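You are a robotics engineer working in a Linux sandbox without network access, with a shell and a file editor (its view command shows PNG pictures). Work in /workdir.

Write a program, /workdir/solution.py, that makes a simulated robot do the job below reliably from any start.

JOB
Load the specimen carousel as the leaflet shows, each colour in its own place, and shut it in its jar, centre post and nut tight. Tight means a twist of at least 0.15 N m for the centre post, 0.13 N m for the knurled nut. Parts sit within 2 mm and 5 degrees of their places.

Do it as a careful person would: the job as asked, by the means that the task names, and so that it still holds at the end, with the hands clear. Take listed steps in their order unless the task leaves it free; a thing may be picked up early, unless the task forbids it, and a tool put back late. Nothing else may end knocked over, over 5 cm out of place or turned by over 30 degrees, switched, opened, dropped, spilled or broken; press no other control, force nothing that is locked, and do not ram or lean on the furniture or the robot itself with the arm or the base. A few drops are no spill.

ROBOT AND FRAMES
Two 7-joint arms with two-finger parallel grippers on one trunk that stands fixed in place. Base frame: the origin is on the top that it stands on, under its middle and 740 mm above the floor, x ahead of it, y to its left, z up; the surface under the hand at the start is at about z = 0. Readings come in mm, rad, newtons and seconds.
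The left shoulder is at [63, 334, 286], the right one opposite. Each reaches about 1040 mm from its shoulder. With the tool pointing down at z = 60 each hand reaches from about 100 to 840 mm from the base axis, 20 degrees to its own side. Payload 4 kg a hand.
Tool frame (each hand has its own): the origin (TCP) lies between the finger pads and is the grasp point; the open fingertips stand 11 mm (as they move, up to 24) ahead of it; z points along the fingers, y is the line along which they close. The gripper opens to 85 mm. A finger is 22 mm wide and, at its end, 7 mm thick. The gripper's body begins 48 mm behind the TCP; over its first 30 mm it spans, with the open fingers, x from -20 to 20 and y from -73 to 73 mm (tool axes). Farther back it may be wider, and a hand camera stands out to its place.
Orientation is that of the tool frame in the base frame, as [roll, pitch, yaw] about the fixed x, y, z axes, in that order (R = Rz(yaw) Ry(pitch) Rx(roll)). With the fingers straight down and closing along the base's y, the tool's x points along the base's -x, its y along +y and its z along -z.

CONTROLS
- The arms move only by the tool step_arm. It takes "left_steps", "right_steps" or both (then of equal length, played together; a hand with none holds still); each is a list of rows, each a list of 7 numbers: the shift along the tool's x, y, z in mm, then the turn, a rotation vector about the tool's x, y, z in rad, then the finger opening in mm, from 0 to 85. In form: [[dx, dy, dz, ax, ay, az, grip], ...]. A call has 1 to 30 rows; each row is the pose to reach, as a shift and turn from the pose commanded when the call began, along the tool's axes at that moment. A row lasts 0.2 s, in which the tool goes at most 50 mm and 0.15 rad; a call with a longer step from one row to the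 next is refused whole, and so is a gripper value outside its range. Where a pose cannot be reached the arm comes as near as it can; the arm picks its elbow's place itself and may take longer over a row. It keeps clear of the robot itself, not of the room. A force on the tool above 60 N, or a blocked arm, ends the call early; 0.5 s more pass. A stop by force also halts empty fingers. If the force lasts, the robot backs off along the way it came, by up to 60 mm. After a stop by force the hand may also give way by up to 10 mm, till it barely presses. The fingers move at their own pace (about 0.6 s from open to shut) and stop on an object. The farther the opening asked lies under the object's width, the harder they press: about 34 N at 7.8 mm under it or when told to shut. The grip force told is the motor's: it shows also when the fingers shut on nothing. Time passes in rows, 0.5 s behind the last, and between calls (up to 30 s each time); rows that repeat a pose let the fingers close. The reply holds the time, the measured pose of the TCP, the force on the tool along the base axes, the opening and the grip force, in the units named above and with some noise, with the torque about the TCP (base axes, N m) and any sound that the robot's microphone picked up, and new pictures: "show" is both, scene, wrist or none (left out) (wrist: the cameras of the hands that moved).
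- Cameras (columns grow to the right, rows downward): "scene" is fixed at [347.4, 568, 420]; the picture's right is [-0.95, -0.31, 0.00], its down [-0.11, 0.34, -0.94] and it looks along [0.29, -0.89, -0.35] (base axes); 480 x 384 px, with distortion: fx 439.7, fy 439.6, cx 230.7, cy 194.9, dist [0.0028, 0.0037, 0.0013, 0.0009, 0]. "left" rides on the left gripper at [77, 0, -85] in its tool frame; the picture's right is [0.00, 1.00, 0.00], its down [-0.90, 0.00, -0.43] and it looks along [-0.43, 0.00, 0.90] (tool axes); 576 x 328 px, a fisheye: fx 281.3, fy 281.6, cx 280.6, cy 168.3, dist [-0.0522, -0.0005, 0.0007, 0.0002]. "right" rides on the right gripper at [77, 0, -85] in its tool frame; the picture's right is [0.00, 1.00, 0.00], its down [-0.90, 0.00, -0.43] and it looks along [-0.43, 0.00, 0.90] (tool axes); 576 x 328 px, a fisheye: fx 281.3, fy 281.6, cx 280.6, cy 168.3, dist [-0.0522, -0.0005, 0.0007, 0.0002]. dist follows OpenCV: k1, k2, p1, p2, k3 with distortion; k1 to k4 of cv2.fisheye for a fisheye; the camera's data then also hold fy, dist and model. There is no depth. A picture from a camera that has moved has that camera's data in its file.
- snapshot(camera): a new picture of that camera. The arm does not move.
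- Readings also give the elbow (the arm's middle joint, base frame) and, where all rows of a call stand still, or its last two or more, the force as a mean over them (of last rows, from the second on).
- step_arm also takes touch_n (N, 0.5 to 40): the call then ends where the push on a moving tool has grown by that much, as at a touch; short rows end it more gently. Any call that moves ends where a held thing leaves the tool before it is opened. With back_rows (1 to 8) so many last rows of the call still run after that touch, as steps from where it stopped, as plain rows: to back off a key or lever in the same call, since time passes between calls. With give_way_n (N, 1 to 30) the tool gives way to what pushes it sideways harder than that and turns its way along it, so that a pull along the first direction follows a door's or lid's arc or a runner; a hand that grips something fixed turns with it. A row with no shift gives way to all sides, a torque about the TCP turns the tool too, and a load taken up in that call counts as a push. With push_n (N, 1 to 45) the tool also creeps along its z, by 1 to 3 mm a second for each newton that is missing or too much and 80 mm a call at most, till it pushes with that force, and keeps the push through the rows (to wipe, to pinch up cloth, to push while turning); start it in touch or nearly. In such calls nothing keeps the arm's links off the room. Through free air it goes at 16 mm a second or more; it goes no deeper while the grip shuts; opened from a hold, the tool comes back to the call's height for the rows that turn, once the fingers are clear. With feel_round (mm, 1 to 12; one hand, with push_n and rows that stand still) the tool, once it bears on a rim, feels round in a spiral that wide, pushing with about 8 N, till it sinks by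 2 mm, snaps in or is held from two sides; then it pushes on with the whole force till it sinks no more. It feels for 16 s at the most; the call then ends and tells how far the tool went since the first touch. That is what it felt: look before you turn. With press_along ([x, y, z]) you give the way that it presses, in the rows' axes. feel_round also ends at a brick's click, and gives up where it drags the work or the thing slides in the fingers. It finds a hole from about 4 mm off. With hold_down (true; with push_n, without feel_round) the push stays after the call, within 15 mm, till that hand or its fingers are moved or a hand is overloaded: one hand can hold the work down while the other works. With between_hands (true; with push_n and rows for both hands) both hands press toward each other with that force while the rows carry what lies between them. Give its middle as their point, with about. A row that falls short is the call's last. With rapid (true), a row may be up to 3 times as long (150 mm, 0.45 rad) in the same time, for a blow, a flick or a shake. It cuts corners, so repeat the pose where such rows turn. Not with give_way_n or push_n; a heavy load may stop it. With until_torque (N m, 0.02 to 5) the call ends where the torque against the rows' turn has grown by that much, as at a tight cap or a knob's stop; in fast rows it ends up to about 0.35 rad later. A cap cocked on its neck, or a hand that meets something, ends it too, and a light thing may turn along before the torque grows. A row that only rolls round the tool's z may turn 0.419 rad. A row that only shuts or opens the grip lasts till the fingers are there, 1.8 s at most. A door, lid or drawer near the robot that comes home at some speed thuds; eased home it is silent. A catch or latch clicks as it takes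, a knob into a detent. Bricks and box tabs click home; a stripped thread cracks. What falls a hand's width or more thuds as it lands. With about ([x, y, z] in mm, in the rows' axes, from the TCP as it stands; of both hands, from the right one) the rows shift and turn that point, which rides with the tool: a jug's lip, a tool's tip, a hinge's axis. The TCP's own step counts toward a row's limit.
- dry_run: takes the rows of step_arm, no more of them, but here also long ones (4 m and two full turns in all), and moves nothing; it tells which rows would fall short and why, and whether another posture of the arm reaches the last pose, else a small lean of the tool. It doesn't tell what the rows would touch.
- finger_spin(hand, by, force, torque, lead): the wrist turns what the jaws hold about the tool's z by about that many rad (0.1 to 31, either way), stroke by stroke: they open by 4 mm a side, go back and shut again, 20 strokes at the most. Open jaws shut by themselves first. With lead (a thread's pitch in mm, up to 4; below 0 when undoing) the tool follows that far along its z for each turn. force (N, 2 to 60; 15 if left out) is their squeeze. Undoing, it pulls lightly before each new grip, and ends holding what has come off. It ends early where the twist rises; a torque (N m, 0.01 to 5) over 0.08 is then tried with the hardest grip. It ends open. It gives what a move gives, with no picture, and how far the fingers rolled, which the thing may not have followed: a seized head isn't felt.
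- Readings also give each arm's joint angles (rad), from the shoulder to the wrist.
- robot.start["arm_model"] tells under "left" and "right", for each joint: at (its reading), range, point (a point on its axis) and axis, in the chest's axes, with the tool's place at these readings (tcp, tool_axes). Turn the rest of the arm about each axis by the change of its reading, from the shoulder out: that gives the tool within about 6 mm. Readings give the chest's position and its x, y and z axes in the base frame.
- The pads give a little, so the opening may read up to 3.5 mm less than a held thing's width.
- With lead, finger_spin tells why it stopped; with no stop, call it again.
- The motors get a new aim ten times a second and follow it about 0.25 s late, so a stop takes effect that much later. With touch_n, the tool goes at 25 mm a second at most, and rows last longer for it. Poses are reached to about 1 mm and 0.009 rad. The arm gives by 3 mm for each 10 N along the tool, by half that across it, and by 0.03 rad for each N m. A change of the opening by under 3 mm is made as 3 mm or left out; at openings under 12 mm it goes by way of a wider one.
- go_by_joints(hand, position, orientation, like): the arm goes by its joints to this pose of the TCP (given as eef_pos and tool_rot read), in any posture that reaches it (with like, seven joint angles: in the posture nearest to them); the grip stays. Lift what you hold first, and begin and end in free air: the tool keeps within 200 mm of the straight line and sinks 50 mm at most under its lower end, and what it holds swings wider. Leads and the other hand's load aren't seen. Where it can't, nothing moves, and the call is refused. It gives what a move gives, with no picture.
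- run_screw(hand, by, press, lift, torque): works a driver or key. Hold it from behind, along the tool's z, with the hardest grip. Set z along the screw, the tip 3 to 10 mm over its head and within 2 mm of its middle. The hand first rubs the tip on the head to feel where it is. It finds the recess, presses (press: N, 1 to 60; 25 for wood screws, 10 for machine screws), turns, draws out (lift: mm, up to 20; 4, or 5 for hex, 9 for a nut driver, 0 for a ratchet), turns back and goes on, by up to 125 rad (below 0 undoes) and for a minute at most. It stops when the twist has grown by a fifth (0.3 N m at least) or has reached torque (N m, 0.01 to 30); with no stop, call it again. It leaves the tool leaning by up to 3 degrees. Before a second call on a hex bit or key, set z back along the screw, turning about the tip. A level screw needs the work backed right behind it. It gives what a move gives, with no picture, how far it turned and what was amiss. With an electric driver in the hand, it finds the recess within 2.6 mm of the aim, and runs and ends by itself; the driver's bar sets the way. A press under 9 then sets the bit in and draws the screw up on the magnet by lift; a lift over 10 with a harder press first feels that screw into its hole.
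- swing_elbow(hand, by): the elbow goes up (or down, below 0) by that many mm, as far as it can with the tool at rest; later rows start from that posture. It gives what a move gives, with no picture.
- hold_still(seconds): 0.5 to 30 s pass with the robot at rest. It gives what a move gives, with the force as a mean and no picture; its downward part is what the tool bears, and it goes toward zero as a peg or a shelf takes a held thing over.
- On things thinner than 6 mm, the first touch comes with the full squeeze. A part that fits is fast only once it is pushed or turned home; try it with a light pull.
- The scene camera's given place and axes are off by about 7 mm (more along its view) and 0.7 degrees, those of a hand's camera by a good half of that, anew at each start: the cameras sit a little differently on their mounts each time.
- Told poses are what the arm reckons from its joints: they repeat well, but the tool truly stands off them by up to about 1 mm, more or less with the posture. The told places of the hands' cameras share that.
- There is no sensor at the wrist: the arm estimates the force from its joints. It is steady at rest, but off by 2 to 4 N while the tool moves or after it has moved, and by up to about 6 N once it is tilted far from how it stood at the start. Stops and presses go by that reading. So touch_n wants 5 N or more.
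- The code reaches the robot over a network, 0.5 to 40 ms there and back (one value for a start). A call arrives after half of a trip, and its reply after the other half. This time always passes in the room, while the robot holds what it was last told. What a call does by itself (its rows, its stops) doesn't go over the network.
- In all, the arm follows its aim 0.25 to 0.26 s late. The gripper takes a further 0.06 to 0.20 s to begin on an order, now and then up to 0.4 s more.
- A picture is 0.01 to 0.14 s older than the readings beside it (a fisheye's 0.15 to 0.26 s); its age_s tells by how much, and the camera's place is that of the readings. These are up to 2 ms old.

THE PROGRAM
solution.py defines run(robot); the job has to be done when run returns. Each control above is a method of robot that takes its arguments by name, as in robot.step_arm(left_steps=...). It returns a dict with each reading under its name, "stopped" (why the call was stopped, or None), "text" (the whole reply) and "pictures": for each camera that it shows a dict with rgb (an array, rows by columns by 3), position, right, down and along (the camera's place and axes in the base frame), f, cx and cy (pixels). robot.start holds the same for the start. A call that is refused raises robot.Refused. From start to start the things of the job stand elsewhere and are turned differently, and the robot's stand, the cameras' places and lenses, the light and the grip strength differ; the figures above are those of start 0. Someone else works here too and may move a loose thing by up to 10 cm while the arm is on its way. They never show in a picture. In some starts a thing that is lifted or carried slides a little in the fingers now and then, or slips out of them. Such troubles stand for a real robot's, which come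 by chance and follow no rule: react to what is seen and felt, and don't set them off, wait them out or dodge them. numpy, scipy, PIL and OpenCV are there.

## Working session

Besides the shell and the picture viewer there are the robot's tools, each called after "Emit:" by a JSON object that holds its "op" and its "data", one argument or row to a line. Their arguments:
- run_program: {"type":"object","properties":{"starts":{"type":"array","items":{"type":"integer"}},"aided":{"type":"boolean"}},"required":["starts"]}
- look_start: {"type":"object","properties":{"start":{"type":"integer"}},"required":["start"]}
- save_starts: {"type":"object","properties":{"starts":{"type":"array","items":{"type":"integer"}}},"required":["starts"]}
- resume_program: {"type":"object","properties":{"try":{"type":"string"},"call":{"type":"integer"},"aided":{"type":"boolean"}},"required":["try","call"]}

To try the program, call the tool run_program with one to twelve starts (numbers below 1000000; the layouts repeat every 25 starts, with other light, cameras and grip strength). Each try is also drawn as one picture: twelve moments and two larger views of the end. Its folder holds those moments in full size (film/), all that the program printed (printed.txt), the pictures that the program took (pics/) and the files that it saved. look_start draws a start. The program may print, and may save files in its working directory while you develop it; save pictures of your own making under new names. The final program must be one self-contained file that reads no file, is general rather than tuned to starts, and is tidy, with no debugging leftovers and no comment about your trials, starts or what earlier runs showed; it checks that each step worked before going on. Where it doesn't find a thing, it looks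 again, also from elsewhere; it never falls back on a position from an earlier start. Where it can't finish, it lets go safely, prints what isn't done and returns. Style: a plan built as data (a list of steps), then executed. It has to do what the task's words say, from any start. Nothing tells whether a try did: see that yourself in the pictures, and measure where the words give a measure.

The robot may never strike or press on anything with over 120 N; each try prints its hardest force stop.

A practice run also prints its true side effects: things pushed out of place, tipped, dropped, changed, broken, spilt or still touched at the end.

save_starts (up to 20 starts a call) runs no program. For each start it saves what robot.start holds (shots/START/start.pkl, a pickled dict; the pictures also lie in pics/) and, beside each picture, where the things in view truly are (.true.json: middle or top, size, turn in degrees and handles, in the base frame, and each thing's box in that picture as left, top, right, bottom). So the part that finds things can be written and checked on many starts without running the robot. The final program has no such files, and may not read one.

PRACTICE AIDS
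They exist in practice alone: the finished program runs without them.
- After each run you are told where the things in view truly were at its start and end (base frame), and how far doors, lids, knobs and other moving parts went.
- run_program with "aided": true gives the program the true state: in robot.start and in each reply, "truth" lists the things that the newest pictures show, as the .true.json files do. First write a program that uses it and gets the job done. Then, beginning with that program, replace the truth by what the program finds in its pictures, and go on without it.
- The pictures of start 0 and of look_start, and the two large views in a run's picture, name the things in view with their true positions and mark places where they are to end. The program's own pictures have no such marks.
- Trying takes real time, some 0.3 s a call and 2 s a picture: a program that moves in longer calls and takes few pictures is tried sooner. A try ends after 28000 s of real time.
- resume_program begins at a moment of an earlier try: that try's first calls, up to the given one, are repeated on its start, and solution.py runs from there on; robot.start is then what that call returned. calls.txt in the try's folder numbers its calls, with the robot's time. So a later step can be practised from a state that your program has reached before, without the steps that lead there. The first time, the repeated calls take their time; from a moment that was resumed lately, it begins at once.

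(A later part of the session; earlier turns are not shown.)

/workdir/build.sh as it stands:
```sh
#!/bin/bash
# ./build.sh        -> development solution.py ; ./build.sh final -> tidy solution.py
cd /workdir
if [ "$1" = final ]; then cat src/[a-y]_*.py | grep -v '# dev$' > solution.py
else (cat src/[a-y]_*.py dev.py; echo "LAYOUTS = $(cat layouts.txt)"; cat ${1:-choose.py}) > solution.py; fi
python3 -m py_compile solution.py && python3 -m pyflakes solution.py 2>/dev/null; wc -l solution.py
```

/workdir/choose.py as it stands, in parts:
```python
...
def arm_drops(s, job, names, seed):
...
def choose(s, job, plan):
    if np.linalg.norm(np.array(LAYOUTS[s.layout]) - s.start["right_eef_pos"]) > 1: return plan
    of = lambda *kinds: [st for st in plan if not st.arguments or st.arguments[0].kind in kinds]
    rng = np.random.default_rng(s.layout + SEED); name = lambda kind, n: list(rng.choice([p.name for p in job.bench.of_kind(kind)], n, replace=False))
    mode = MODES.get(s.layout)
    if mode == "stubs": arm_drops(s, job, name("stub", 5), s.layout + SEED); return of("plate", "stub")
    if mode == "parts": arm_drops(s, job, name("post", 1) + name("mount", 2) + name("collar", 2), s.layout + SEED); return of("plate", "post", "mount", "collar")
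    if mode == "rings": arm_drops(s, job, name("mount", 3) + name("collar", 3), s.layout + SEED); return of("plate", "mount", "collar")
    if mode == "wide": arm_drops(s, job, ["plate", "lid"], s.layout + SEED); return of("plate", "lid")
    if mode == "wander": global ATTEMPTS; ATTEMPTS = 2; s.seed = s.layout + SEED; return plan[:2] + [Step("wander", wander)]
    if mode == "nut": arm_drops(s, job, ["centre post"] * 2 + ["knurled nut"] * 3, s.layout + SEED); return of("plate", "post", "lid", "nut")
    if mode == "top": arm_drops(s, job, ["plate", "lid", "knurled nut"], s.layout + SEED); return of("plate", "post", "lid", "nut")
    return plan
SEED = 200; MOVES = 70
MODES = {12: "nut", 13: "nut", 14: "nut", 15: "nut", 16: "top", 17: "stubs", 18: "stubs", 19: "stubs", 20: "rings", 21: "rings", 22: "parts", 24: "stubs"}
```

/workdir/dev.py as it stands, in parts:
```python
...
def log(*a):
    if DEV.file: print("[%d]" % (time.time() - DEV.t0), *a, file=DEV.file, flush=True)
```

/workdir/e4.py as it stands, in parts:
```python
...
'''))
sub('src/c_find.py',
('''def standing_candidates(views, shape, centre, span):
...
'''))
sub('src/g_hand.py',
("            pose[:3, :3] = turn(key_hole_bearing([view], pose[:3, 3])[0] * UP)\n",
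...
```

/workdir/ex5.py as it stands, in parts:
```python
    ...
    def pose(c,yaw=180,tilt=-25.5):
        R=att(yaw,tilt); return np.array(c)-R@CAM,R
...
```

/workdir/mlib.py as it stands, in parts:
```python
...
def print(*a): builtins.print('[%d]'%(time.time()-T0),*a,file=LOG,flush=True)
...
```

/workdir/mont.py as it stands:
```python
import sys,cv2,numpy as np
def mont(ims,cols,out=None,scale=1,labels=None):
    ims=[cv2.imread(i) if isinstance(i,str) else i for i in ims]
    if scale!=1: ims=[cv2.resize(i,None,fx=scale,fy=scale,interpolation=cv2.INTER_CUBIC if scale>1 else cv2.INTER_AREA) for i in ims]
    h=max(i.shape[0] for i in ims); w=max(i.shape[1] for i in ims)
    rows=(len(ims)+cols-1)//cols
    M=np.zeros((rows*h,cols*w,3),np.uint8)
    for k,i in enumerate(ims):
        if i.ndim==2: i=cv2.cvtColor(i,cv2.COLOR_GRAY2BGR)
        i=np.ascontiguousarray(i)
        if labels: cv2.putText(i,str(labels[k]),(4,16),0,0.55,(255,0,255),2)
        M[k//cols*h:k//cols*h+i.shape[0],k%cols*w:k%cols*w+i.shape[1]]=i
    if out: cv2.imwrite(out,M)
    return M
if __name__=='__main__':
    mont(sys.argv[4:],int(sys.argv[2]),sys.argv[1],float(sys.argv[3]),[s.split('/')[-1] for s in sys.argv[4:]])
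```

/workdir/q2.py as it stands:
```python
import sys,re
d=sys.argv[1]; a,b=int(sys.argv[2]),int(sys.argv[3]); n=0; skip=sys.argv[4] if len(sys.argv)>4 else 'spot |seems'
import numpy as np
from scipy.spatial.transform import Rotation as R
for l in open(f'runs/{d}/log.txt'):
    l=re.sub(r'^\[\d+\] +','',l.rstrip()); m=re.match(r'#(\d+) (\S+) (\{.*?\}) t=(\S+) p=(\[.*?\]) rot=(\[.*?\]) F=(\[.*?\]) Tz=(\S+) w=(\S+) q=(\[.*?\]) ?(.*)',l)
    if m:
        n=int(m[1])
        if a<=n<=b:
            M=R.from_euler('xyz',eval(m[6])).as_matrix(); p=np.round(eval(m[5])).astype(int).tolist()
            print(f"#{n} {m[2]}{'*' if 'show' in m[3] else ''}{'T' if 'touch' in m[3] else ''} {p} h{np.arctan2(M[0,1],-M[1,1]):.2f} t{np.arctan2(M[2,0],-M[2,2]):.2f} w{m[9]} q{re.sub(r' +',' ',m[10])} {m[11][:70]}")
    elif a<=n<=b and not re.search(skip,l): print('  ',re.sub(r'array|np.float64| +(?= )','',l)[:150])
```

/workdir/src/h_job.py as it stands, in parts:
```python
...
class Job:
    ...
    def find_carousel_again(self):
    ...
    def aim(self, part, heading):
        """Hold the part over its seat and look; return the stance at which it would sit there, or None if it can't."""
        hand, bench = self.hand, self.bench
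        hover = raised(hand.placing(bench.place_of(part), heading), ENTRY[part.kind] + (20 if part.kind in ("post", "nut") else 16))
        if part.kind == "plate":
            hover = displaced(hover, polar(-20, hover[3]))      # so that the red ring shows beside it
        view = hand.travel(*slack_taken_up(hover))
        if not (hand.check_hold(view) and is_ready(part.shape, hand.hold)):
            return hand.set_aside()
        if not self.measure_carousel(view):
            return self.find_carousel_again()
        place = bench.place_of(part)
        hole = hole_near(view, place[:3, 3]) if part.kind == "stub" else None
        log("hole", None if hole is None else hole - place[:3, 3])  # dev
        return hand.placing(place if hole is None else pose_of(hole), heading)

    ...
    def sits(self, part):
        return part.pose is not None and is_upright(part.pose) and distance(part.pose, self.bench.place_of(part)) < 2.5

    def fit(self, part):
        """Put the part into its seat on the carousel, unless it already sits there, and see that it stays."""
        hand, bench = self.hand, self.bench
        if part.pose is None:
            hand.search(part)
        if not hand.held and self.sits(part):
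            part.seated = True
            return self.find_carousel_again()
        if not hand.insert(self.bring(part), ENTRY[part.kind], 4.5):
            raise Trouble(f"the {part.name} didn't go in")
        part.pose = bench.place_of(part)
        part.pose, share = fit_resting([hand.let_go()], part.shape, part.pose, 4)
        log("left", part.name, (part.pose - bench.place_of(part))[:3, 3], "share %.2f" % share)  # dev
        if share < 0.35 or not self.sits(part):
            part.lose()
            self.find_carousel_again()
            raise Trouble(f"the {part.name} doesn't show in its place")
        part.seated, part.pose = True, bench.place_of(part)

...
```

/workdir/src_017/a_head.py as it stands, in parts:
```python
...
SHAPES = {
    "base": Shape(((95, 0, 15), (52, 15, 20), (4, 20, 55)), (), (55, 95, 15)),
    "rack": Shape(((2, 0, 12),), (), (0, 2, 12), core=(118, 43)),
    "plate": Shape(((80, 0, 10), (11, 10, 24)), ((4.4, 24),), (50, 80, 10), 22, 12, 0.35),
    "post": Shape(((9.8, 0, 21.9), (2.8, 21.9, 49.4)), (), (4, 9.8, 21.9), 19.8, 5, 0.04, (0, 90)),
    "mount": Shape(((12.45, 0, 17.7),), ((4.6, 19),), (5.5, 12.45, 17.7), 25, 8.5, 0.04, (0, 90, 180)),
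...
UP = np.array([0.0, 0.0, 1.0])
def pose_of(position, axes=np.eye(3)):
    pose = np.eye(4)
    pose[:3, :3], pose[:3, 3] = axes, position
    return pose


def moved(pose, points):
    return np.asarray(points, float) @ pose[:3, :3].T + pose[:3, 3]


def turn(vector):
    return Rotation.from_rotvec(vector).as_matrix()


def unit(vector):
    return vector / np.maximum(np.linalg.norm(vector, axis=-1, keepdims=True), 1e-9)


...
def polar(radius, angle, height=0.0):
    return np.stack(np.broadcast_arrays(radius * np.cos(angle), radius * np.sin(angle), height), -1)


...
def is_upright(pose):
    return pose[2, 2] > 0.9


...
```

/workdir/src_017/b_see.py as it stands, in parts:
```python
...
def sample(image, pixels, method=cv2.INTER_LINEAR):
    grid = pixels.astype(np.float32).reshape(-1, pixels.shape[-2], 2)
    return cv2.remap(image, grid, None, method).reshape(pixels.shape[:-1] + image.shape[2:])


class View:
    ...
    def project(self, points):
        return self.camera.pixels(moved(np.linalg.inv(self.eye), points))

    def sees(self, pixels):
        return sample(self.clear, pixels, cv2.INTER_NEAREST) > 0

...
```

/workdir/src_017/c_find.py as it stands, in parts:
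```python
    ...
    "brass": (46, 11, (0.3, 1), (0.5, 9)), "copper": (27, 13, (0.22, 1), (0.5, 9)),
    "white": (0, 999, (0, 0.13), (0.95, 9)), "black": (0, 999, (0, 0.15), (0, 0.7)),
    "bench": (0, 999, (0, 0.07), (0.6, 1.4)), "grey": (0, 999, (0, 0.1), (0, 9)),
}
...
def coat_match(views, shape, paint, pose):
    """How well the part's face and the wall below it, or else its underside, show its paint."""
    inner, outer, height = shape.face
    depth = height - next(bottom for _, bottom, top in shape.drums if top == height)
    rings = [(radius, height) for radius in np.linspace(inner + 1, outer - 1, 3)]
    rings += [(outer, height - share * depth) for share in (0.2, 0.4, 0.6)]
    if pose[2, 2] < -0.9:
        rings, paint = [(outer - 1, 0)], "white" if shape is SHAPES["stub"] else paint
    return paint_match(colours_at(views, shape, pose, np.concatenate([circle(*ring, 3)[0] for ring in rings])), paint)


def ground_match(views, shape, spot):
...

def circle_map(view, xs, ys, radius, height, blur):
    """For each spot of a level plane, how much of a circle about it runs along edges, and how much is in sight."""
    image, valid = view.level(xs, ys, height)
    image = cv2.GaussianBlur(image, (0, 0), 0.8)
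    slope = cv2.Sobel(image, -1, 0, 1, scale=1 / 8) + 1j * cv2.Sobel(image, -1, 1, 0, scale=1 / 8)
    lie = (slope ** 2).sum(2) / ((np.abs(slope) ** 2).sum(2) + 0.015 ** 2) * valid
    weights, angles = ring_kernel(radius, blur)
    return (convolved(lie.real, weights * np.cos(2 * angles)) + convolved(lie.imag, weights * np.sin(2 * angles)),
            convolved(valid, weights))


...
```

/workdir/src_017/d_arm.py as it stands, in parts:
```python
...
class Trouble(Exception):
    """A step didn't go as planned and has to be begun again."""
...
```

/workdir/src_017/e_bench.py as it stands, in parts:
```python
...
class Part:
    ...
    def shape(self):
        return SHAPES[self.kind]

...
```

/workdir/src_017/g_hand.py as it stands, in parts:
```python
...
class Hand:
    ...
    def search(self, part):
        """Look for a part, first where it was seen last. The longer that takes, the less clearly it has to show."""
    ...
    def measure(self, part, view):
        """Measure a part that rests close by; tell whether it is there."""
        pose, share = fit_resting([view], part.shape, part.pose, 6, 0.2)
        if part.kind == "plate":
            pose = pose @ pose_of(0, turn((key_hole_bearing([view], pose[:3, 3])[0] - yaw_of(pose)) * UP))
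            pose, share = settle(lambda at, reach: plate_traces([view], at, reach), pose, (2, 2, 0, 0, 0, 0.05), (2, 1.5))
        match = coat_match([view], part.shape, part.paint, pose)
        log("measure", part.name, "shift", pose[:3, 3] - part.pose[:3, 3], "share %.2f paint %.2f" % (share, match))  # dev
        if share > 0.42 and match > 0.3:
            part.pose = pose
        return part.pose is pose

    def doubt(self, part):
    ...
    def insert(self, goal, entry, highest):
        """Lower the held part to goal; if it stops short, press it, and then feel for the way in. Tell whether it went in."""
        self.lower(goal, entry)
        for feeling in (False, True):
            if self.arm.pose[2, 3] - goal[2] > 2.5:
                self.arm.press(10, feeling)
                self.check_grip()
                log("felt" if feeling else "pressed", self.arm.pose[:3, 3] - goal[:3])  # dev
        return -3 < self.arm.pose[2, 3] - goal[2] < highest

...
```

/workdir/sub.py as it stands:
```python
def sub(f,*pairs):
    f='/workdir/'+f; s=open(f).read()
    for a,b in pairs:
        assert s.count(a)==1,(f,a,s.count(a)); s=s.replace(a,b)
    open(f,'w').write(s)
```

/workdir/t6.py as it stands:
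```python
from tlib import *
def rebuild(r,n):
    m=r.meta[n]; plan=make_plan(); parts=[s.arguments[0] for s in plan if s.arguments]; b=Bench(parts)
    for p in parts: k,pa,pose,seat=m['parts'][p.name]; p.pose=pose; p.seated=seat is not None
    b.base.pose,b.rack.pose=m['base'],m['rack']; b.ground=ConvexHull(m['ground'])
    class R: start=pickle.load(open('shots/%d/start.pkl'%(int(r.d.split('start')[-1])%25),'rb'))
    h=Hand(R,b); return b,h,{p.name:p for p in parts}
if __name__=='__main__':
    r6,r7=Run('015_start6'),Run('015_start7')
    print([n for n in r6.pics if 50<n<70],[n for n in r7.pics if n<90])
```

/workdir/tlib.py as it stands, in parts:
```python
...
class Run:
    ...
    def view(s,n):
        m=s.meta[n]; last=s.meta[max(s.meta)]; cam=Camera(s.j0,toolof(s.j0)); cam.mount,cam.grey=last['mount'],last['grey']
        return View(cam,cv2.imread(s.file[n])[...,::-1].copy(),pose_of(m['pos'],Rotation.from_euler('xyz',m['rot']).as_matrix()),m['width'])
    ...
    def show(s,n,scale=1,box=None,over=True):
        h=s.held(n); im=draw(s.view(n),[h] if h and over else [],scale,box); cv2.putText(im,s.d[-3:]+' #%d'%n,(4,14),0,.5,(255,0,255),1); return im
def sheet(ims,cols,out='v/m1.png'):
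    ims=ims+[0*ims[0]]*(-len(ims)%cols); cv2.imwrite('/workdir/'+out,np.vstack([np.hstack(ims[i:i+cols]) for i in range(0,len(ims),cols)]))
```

```bash
cd /workdir; cat > t25.py <<'E'
from t6 import *
r=Run('018_start12'); print([n for n in r.pics if 106<n<130])
sheet([r.show(n) for n in (108,109,114,116)],2)
E
python3 t25.py; python3 q2.py 018_start12 120 160 "spot " | cut -c1-120 | sed 's/ q\[.*\]//' | grep -E "TROUBLE|close|grasp|measure|aside" | head -30
```

```text
[108, 109, 110, 111, 112, 113, 114, 115, 116, 117, 122, 123, 124, 125, 126]
   TROUBLE the fingers didn't get hold of the knurled nut
   close 0.64 [ 409. -484. -0.] -0.00
   grasp knurled nut [ 409.21 -483.99 33.98 0.75 0. ] width 26.5 opening 38.5
   measure knurled nut shift [ 0.29 -3.09 0. ] share 0.44 paint 1.00
   TROUBLE the fingers didn't get hold of the knurled nut
   close 0.54 [ 407. -483. -0.] -0.01
   close 0.45 [ 553. -294. 0.] 0.00
   close 0.39 [ 552. -295. 0.] -1.00
   close 0.33 [ 490. -486. 68.] 0.01
   close 0.29 [ 409. -400. -0.] -0.02
   grasp knurled nut [ 404.42 -483.94 35.07 0.27 -0.31] width 32.0 opening 44.0
   measure knurled nut shift [-0.7 -6.36 0. ] share 0.36 paint 1.00
   close 0.41 [ 552. -295. 0.] 0.02
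   close 0.46 [ 551. -300. 15.] -0.01
   close 0.24 [ 496. -486. 68.] -0.00
   close 0.20 [ 414. -400. 0.] 0.00
```

View /workdir/v/m1.png

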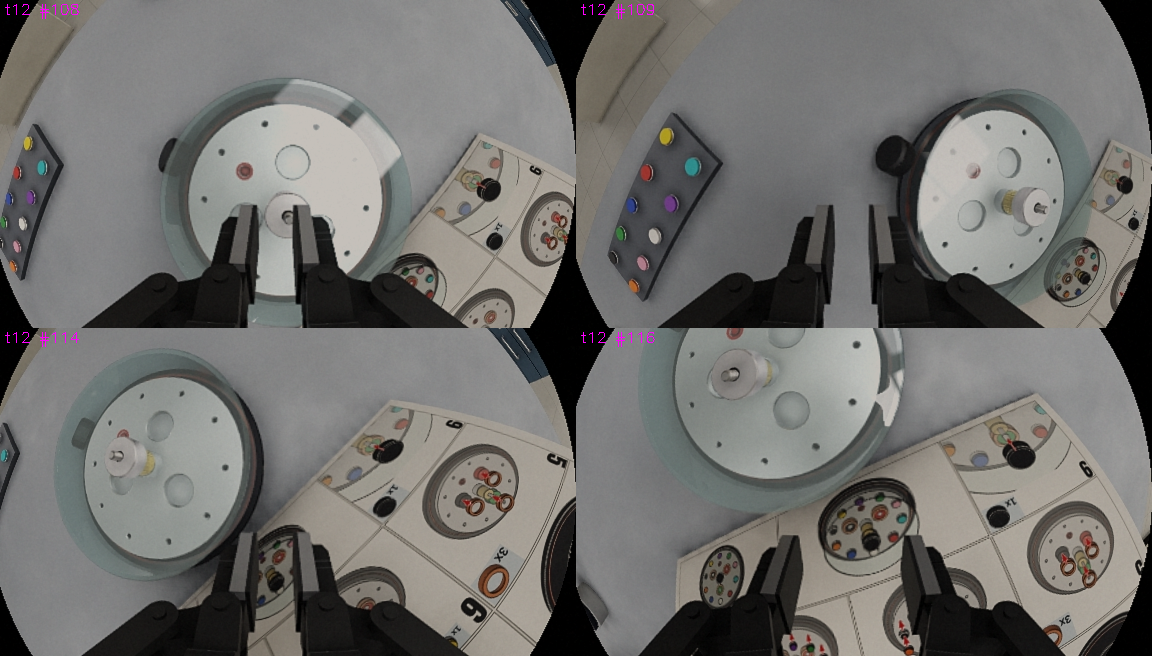

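```bash
cd /workdir; cat > t26.py <<'E'
import glob,re,numpy as np,collections
G=collections.defaultdict(list); L=collections.defaultdict(list); S=collections.defaultdict(list)
for f in sorted(glob.glob('runs/01[678]_*/log.txt')):
    last=None
    for l in open(f):
        m=re.search(r'\] +lower (.*?) \[(.*?)\]',l)
        if m: last=[m[1].split()[-1],[float(m[2].split()[2])]]
        m=re.search(r'\] +(pressed|felt) \[(.*?)\]',l)
        if m: last[1].append(float(m[2].split()[2]))
        m=re.search(r'\] +left (.*?) \[(.*?)\] share (\S+)',l)
        if m:
            G[last[0]].append((last[1],f[5:-8])); L[last[0]].append(np.hypot(*map(float,m[2].split()[:2]))); S[last[0]].append(float(m[3]))
for k,v in G.items():
    g=np.array([x[0][-1] for x in v]); print(k,len(g),'gap',np.percentile(g,[0,5,50,95,100]).round(1),'shift',np.percentile(L[k],[50,95,100]).round(1),'share',np.percentile(S[k],[0,5,50]).round(2))
    print('   ',[(x[0],x[1]) for x in v if len(x[0])>1 or abs(x[0][0])>1.2][:14])
E
python3 t26.py
```

```text
plate 36 gap [-0.3 -0.3 -0.   0.3  0.7] shift [0.5 1.1 1.2] share [0.72 0.8  0.87]
    []
mount 81 gap [-2.2 -1.8 -1.1 -0.7  2.2] shift [1.  1.6 3.7] share [0.45 0.58 0.71]
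    [([-1.55], '016_start501'), ([3.98, -1.12], '016_start501'), ([-1.39], '016_start502'), ([-1.74], '016_start502'), ([3.54, -2.16], '016_start503'), ([-1.26], '016_start503'), ([2.21], '016_start503'), ([-1.48], '016_start504'), ([-1.35], '016_start504'), ([-1.41], '016_start504'), ([-1.47], '016_start505'), ([-1.58], '016_start507'), ([3.23, -1.57], '016_start508'), ([-1.47], '016_start508')]
collar 80 gap [-1.9 -1.1 -0.3  0.3  2.4] shift [0.7 1.3 1.8] share [0.82 0.85 0.92]
    [([-1.23], '017_start517'), ([2.63, 2.43], '018_start22'), ([-1.87], '018_start22')]
stub 267 gap [-2.2 -0.8 -0.1  0.8  2.4] shift [0.6 1.6 2.4] share [0.44 0.58 0.76]
    [([5.89, -1.41], '016_start504'), ([6.22, -0.28], '016_start505'), ([2.33], '016_start506'), ([6.24, -0.26], '016_start506'), ([1.41], '016_start506'), ([5.95, -0.75], '016_start508'), ([2.79, 2.29], '016_start510'), ([5.47, -0.33], '017_start513'), ([6.24, -0.46], '017_start513'), ([6.16, -0.14], '017_start515'), ([-1.23], '017_start517'), ([5.84, -0.16], '017_start517'), ([6.35, 1.35], '017_start519'), ([6.06, 6.06, -0.74], '017_start520')]
lid 29 gap [-0.6 -0.3  0.1  0.5  0.6] shift [0.6 1.1 1.2] share [0.52 0.55 0.67]
    []
```

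```bash
cd /workdir; cat > e5.py <<'E'
from sub import sub
sub('src/c_find.py',
('''    "white": (0, 999, (0, 0.13), (0.95, 9)), "black": (0, 999, (0, 0.15), (0, 0.7)),
''','''    "white": (0, 999, (0, 0.13), (0.95, 9)), "shaded white": (0, 999, (0, 0.13), (0.6, 9)),
    "black": (0, 999, (0, 0.15), (0, 0.7)),
'''),
('''        rings, paint = [(outer - 1, 0)], "white" if shape is SHAPES["stub"] else paint
''','''        rings, paint = [(outer - 1, 0)], "white" if shape is SHAPES["stub"] else paint
    elif paint == "white" and pose[2, 2] < 0.3:
        paint = "shaded white"
'''),
('''def circle_map(''','''def right_way_round(view, shape, pose):
    """The pose, turned end for end if the view tells so. The ends of some parts differ only by a circle on one of them."""
    if not (shape.marks and 180 in shape.rests):
        return pose
    eye = moved(np.linalg.inv(pose), view.eye[:3, 3])
    (radius, marked), facing = shape.marks[-1], shape.top * (eye[2] > shape.middle)
    sectors = np.linspace(0, 2 * np.pi, 48, endpoint=False).reshape(6, 8)
    pixels = view.project(moved(pose, polar(radius + np.array([-1.4, 1.1])[:, None, None], sectors, facing)))
    inside, outside = sample(view.image, pixels).mean(2)
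    contrast = np.median(np.linalg.norm(inside - outside, axis=1) / np.linalg.norm(inside + outside + 1e-3, axis=1))
    wrong_end = contrast < 0.07 if (marked > 0) == (facing > 0) else contrast > 0.18
    if wrong_end and abs(unit(eye - facing * UP)[2]) > 0.4 and view.sees(pixels).all():
        log("END FOR END", "%.2f" % contrast)  # dev
        return pose @ pose_of(2 * shape.middle * UP, turn([np.pi, 0, 0]))
    return pose


def circle_map('''))
sub('src/g_hand.py',
('''        if share > 0.42 and match > 0.3:
            part.pose = pose
        return part.pose is pose
''','''        shows = share > 0.42 and match > 0.3
        if shows:
            part.pose = right_way_round(view, part.shape, pose)
        return shows
'''),
('''        for feeling in (False, True):
            if self.arm.pose[2, 3] - goal[2] > 2.5:
''','''        for feeling, short in ((False, 1), (True, 2.5)):
            if self.arm.pose[2, 3] - goal[2] > short:
'''))
sub('src/h_job.py',
('''        """Put the part into its seat on the carousel, unless it already sits there, and see that it stays."""
        hand, bench = self.hand, self.bench
        if part.pose is None:
            hand.search(part)
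        if not hand.held and self.sits(part):
            part.seated = True
            return self.find_carousel_again()
''','''        """Put the part into its seat on the carousel, and see that it stays there; in doubt, look once more from above."""
        hand, bench = self.hand, self.bench
'''),
('''            self.find_carousel_again()
            raise Trouble(f"the {part.name} doesn't show in its place")
''','''            self.find_carousel_again()
            hand.search(part)
        if not self.sits(part):
            raise Trouble(f"the {part.name} doesn't show in its place")
'''),
('''        return part.pose is not None and is_upright(part.pose) and distance''','''        return is_upright(part.pose) and distance'''))
E
python3 e5.py; ./build.sh all.py; grep -n -B8 -A8 "left.*mount \[.*share" runs/01[678]_*/log.txt | grep -B6 -A3 "TROUBLE.*doesn't show" | cut -c1-170 | head -30
```

```text
1880 solution.py
runs/016_start508/log.txt-111-[1688]   #45 step[4] {'show': 'wrist'} t=275.6 p=[533.5, -347.8, 98.8] rot=[3.119, 0.005, -0.849] F=[-0.3, 0.4, -1.1] Tz=-0.07 w=33.6/0 q=[ 
runs/016_start508/log.txt:112:[1688] left black mount [-3.05 -2.05  0.  ] share 0.67
runs/016_start508/log.txt-113-[1699]   #46 step[11] {'show': 'wrist'} t=278.4 p=[516.8, -369.7, 173.3] rot=[3.141, -0.447, 0.005] F=[1.8, 0.5, 0.2] Tz=0.09 w=85.1/0 q=[-0
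runs/016_start508/log.txt-114-[1707]   #47 step[5] {'show': 'wrist'} t=280.7 p=[515.0, -436.2, 153.0] rot=[3.141, -0.447, 0.005] F=[0.9, 0.5, 0.9] Tz=0.04 w=15.4/0 q=[-0.
runs/016_start508/log.txt-115-[1713]   #48 step[7] {'show': 'wrist'} t=282.7 p=[514.8, -306.3, 153.1] rot=[-3.142, -0.447, 0.003] F=[1.2, 0.2, -0.7] Tz=-0.05 w=15.4/0 q=[
runs/016_start508/log.txt-116-[1713] carousel [ 547.72 -376.59    0.87] 43.0 shift [ 0.08 -0.16  0.87] share 0.86
runs/016_start508/log.txt-117-[1713] TROUBLE the black mount doesn't show in its place
runs/016_start508/log.txt-118-[1713] === STEP put the black mount in its place
runs/016_start508/log.txt-119-[1715]   #49 step[2] {} t=283.6 p=[514.6, -305.3, 182.7] rot=[-3.14, -0.447, 0.003] F=[1.3, 1.6, 0.1] Tz=-0.03 w=15.4/0 q=[ 0.08  0.26  0.02
runs/016_start508/log.txt-120-[1720]   #50 step[6] {'show': 'wrist'} t=285.4 p=[506.1, -401.8, 143.3] rot=[3.14, -0.445, 0.003] F=[0.0, 0.8, 0.5] Tz=-0.02 w=15.4/0 q=[-0.
```

```bash
cd /workdir; grep -n -i "marks" mock.py | head; (OMP_NUM_THREADS=1 timeout 500 python3 -u mock.py 3 none 2>&1 | tail -3) & (OMP_NUM_THREADS=1 timeout 500 python3 -u mock.py 5 parts 2>&1 | tail -12) ; wait
```

```text
55:                if t.kind in('plate','lid') and k: c[top&(r<t.shape.marks[0][0])]=30
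swings 1 room 39 calls 188 time 731
plate 0.0; centre post 0.1; black mount 0.1; red mount 0.1; green mount 0.0; black mount's collar 0.1; red mount's collar 0.1; green mount's collar 0.1; yellow stub 1.2; black stub 1.2; orange stub 1.4; blue stub 1.3; white stub 1.3; red stub 1.4; teal stub 1.4; pink stub 1.4; green stub 1.5; purple stub 1.2; lid 0.0; knurled nut 0.0; 
real 37
MOCK release mount black lean 6 -> 0 fall 0.0 [ 730. -295.    9.]
MOCK drop mount red 180 [ 780. -205.    0.]
put the red mount in its place: the red mount slipped out of the fingers
MOCK release mount red lean 90 -> 90 fall 0.0 [ 730. -265.   12.]
MOCK release mount red lean 6 -> 0 fall 0.0 [ 730. -265.    9.]
MOCK drop collar copper 180 [ 720. -295.    0.]
put the black mount's collar in its place: the black mount's collar slipped out of the fingers
MOCK release collar copper lean 90 -> 90 fall 0.0 [ 720. -295.   15.]
The carousel is loaded and shut in its jar.
swings 3 room 20 calls 206 time 546
plate 0.0; centre post 0.0; black mount 0.1; red mount 0.1; green mount 0.1; black mount's collar 0.0; red mount's collar 0.1; green mount's collar 0.1; yellow stub 270.9; black stub 213.3; orange stub 180.2; blue stub 353.1; white stub 285.6; red stub 452.6; teal stub 438.2; pink stub 265.6; green stub 297.8; purple stub 272.3; lid 298.6; knurled nut 165.1; 
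real 84
```

```bash
cd /workdir; grep -c "END FOR END" /tmp/mock/*/log.txt | grep -v ":0"; ls -t /tmp/mock | head -3; sed -n 44,62p mock.py | cut -c1-200; cat > t27.py <<'E'
from t6 import *
import os,collections
log=lambda *a:None
import tlib; tlib.log=log
C=collections.Counter(); F=[]
for d in sorted(glob.glob('runs/01[45678]_*')):
    if not os.path.exists(d+'/meta.pkl') or not os.path.exists(d+'/pics/000_right.png'): continue
    r=Run(d.split('/')[1]); n=0
    for l in open(d+'/log.txt'):
        m=re.search(r'#(\d+) ',l)
        if m: n=int(m[1])
        m=re.search(r"measure (knurled nut|\w+ mount|\w+ mount's collar) shift.*share (\S+) paint (\S+)",l)
        if m and float(m[2])>.42 and float(m[3])>.3 and n in r.pics and n+1 in r.meta:
            k,pa,pose,_=r.meta[n+1]['parts'][m[1]]
            if pose is None: continue
            flip=right_way_round(r.view(n),SHAPES[k],pose) is not pose; C[k,flip]+=1
            if flip: F.append((d[5:],n,m[1],round(float(pose[2,2]),1)))
print(C); print(F)
E
python3 t27.py
```

```text
parts
moves
none
                a=(d[...,:2]**2).sum(2)+1e-12; b=d[...,:2]@e[:2]; disc=b*b-a*(e[:2]@e[:2]-R*R); q=np.sqrt(np.maximum(disc,0)); ta,tb=(z0-e[2])/d[...,2],(z1-e[2])/d[...,2]
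                tin=np.maximum((-b-q)/a,np.minimum(ta,tb)); hit=(disc>0)&(tin<np.minimum((-b+q)/a,np.maximum(ta,tb)))&(tin>0)&(tin<depth[sl]+.01)
                if t.kind=='rack':
                    t1,t2=(np.array([-120,-45,0])-e)/d,(np.array([120,45,12])-e)/d; tin=np.minimum(t1,t2).max(2); hit=(tin<np.maximum(t1,t2).min(2))&(tin>0)&(tin<depth[sl]+.01)
                P=e+tin[...,None]*d; top=P[...,2]>z1-.01; r=np.hypot(P[...,0],P[...,1]); c=np.tile(np.float32(COL[t.paint]),d.shape[:2]+(1,))
                if t.kind=='rack': c[:]=90
                if (t.kind,k) in(('stub',0),('stub',2),('post',1),('base',2)): c[:]=185
                if t.kind=='base': c[top&(abs(np.linalg.norm((P+d/d[...,2:])[...,:2],axis=2)-87.5)<1.3)]=(200,70,40)
                if t.kind=='mount': c[top&(r<4.6)]=200
                if t.kind=='collar': c[top&(r<10.4)]=80; c[(P[...,2]<z0+.01)&(r<13)]=80
                if t.kind=='nut': c[(P[...,2]<z0+.01)&(r<3)]=120
                if t.kind in('plate','lid') and k: c[top&(r<t.shape.marks[0][0])]=30
                if t.kind=='plate':
                    kk=np.hypot(P[...,0]-42,P[...,1]); c[top&(kk<6.8)]=(200,50,40); c[top&(kk<4.8)]=215; c[top&(kk<3.5)]=30
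                    for h in S.polar(66,np.radians(np.arange(0,360,36))): c[top&(np.linalg.norm(P[...,:2]-h[:2],axis=2)<2)]=30
                c[~top&(P[...,2]>z0+.01)]*=.65
                if (t.kind,k)==('lid',0): c=im[sl]*np.where(top[...,None],(.8,.9,.88),(.62,.75,.73))
                im[sl][hit]=c[hit]; depth[sl][hit]=tin[hit]
            if t.kind=='base' and s.find('plate').pose[2,3]<5:
Counter({('collar', False): 184, ('mount', False): 183, ('nut', False): 48, ('nut', True): 7, ('mount', True): 6})
[('018_start12', 289, 'knurled nut', 0.0), ('018_start12', 300, 'knurled nut', 1.0), ('018_start12', 322, 'knurled nut', 0.0), ('018_start12', 329, 'knurled nut', 1.0), ('018_start13', 83, 'knurled nut', 0.0), ('018_start13', 92, 'knurled nut', 1.0), ('018_start14', 123, 'knurled nut', 1.0), ('018_start20', 45, 'black mount', 1.0), ('018_start20', 99, 'green mount', 0.0), ('018_start20', 108, 'green mount', 1.0), ('018_start21', 110, 'red mount', -0.0), ('018_start21', 121, 'red mount', -0.0), ('018_start21', 130, 'red mount', 1.0)]
```

```bash
cd /workdir; python3 - <<'E'
from sub import sub
sub('choose.py',
('''arm_drops(s, job, name("stub", 5), s.layout + SEED); return of("plate", "stub")''',
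 '''arm_drops(s, job, set(name("stub", 4) + ["white stub", "black stub"]), s.layout + SEED); return of("plate", "mount", "collar", "stub")'''),
('''SEED = 200''','''SEED = 300'''),
('''MODES = {12: "nut", 13: "nut", 14: "nut", 15: "nut", 16: "top", 17: "stubs", 18: "stubs", 19: "stubs", 20: "rings", 21: "rings", 22: "parts", 24: "stubs"}''',
 '''MODES = {0: "stubs", 1: "stubs", 2: "stubs", 3: "stubs", 4: "stubs", 5: "rings", 6: "rings", 7: "rings", 8: "rings", 9: "nut", 10: "nut", 11: "parts"}'''))
E
./build.sh choose.py; cp -r src src_019; cat dev.py | head -60
```

```text
1927 solution.py


# ---- development harness
import pickle, time
np.set_printoptions(precision=2, suppress=True, linewidth=220)
class Dev:
    def __init__(s): s.n = 0; s.texts = []; s.meta = {}; s.job = None; s.file = None; s.t0 = time.time()
    def begin(s, robot):
        s.robot = robot; s.start = robot.start; s.Refused = robot.Refused; s.file = open("log.txt", "w")
        s.layout = int(np.linalg.norm(np.array(LAYOUTS) - robot.start["right_eef_pos"], axis=1).argmin())
        return s
    def __getattr__(s, name):
        def call(**kw):
            s.n += 1
            r = getattr(s.robot, name)(**kw)
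            rest = " ".join(l for l in r["text"].split("\n") if not l.startswith(("left_", "right_", "time", "chest", "right joints", "left joints")))
            s.texts.append(rest)
            if "right_eef_pos" in r:
                o = {k: v for k, v in kw.items() if not k.endswith("steps") and k not in ("hand", "like", "position", "orientation", "press_along")}
                log("  #%d %s[%d] %s t=%.1f p=%s rot=%s F=%s Tz=%.2f w=%.1f/%.0f q=%s %s" % (s.n, name[:4], len(kw.get("right_steps", ())), o, r["time"], r["right_eef_pos"], np.round(r["right_tool_rot"], 3).tolist(), r["right_contact_force"], r["right_ft_torque"][2], r["right_width"], r["right_grasp_force"], np.round(r["right_joint angles"], 2), rest[:260]))
                if s.job:
                    j = s.job; h = j.hand
                    s.meta[s.n] = dict(pos=r["right_eef_pos"], rot=r["right_tool_rot"], width=r["right_width"], mount=h.camera.mount, grey=h.camera.grey, held=h.held and h.held.name, hold=None if h.hold is None else h.hold.copy(), base=j.bench.base.pose, rack=j.bench.rack.pose, ground=j.bench.ground and j.bench.ground.points[j.bench.ground.vertices], grip=h.arm.grip,
                                       parts={p.name: (p.kind, p.paint, None if p.pose is None else p.pose.copy(), p.seat if p.seated else None) for p in j.bench.parts})
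                    if s.n % 5 == 0: s.end()
            return r
        return call
    def end(s): pickle.dump(s.meta, open("meta.pkl", "wb"))
    def twist_test(s, job):
        arm = job.arm; w = arm.width
        def tz(n=6): return np.mean([s.robot.hold_still(seconds=0.5)["right_ft_torque"][2] for _ in range(n)])
        if VARIANT != "twist": return
        st = arm.stance
        if arm.joints[6] < -2.3: arm.move(st + [0, 0, 0, 1.0, 0]); st = arm.stance
        t0 = tz(); arm.jaws(0); t1 = tz(); out = []
        for a in (0.03, 0.1, 0.3):
            arm.move(st - [0, 0, 0, a, 0]); out.append((a, round(float(st[3] - arm.stance_of(arm.pose)[3]), 3), round(tz(), 3)))
        arm.jaws(w); log("twist open %.3f shut %.3f" % (t0, t1), out, "open %.3f" % tz())
    def choose(s, job, plan):
        s.job = job
        return choose(s, job, plan)
DEV = Dev()
def log(*a):
    if DEV.file: print("[%d]" % (time.time() - DEV.t0), *a, file=DEV.file, flush=True)
```

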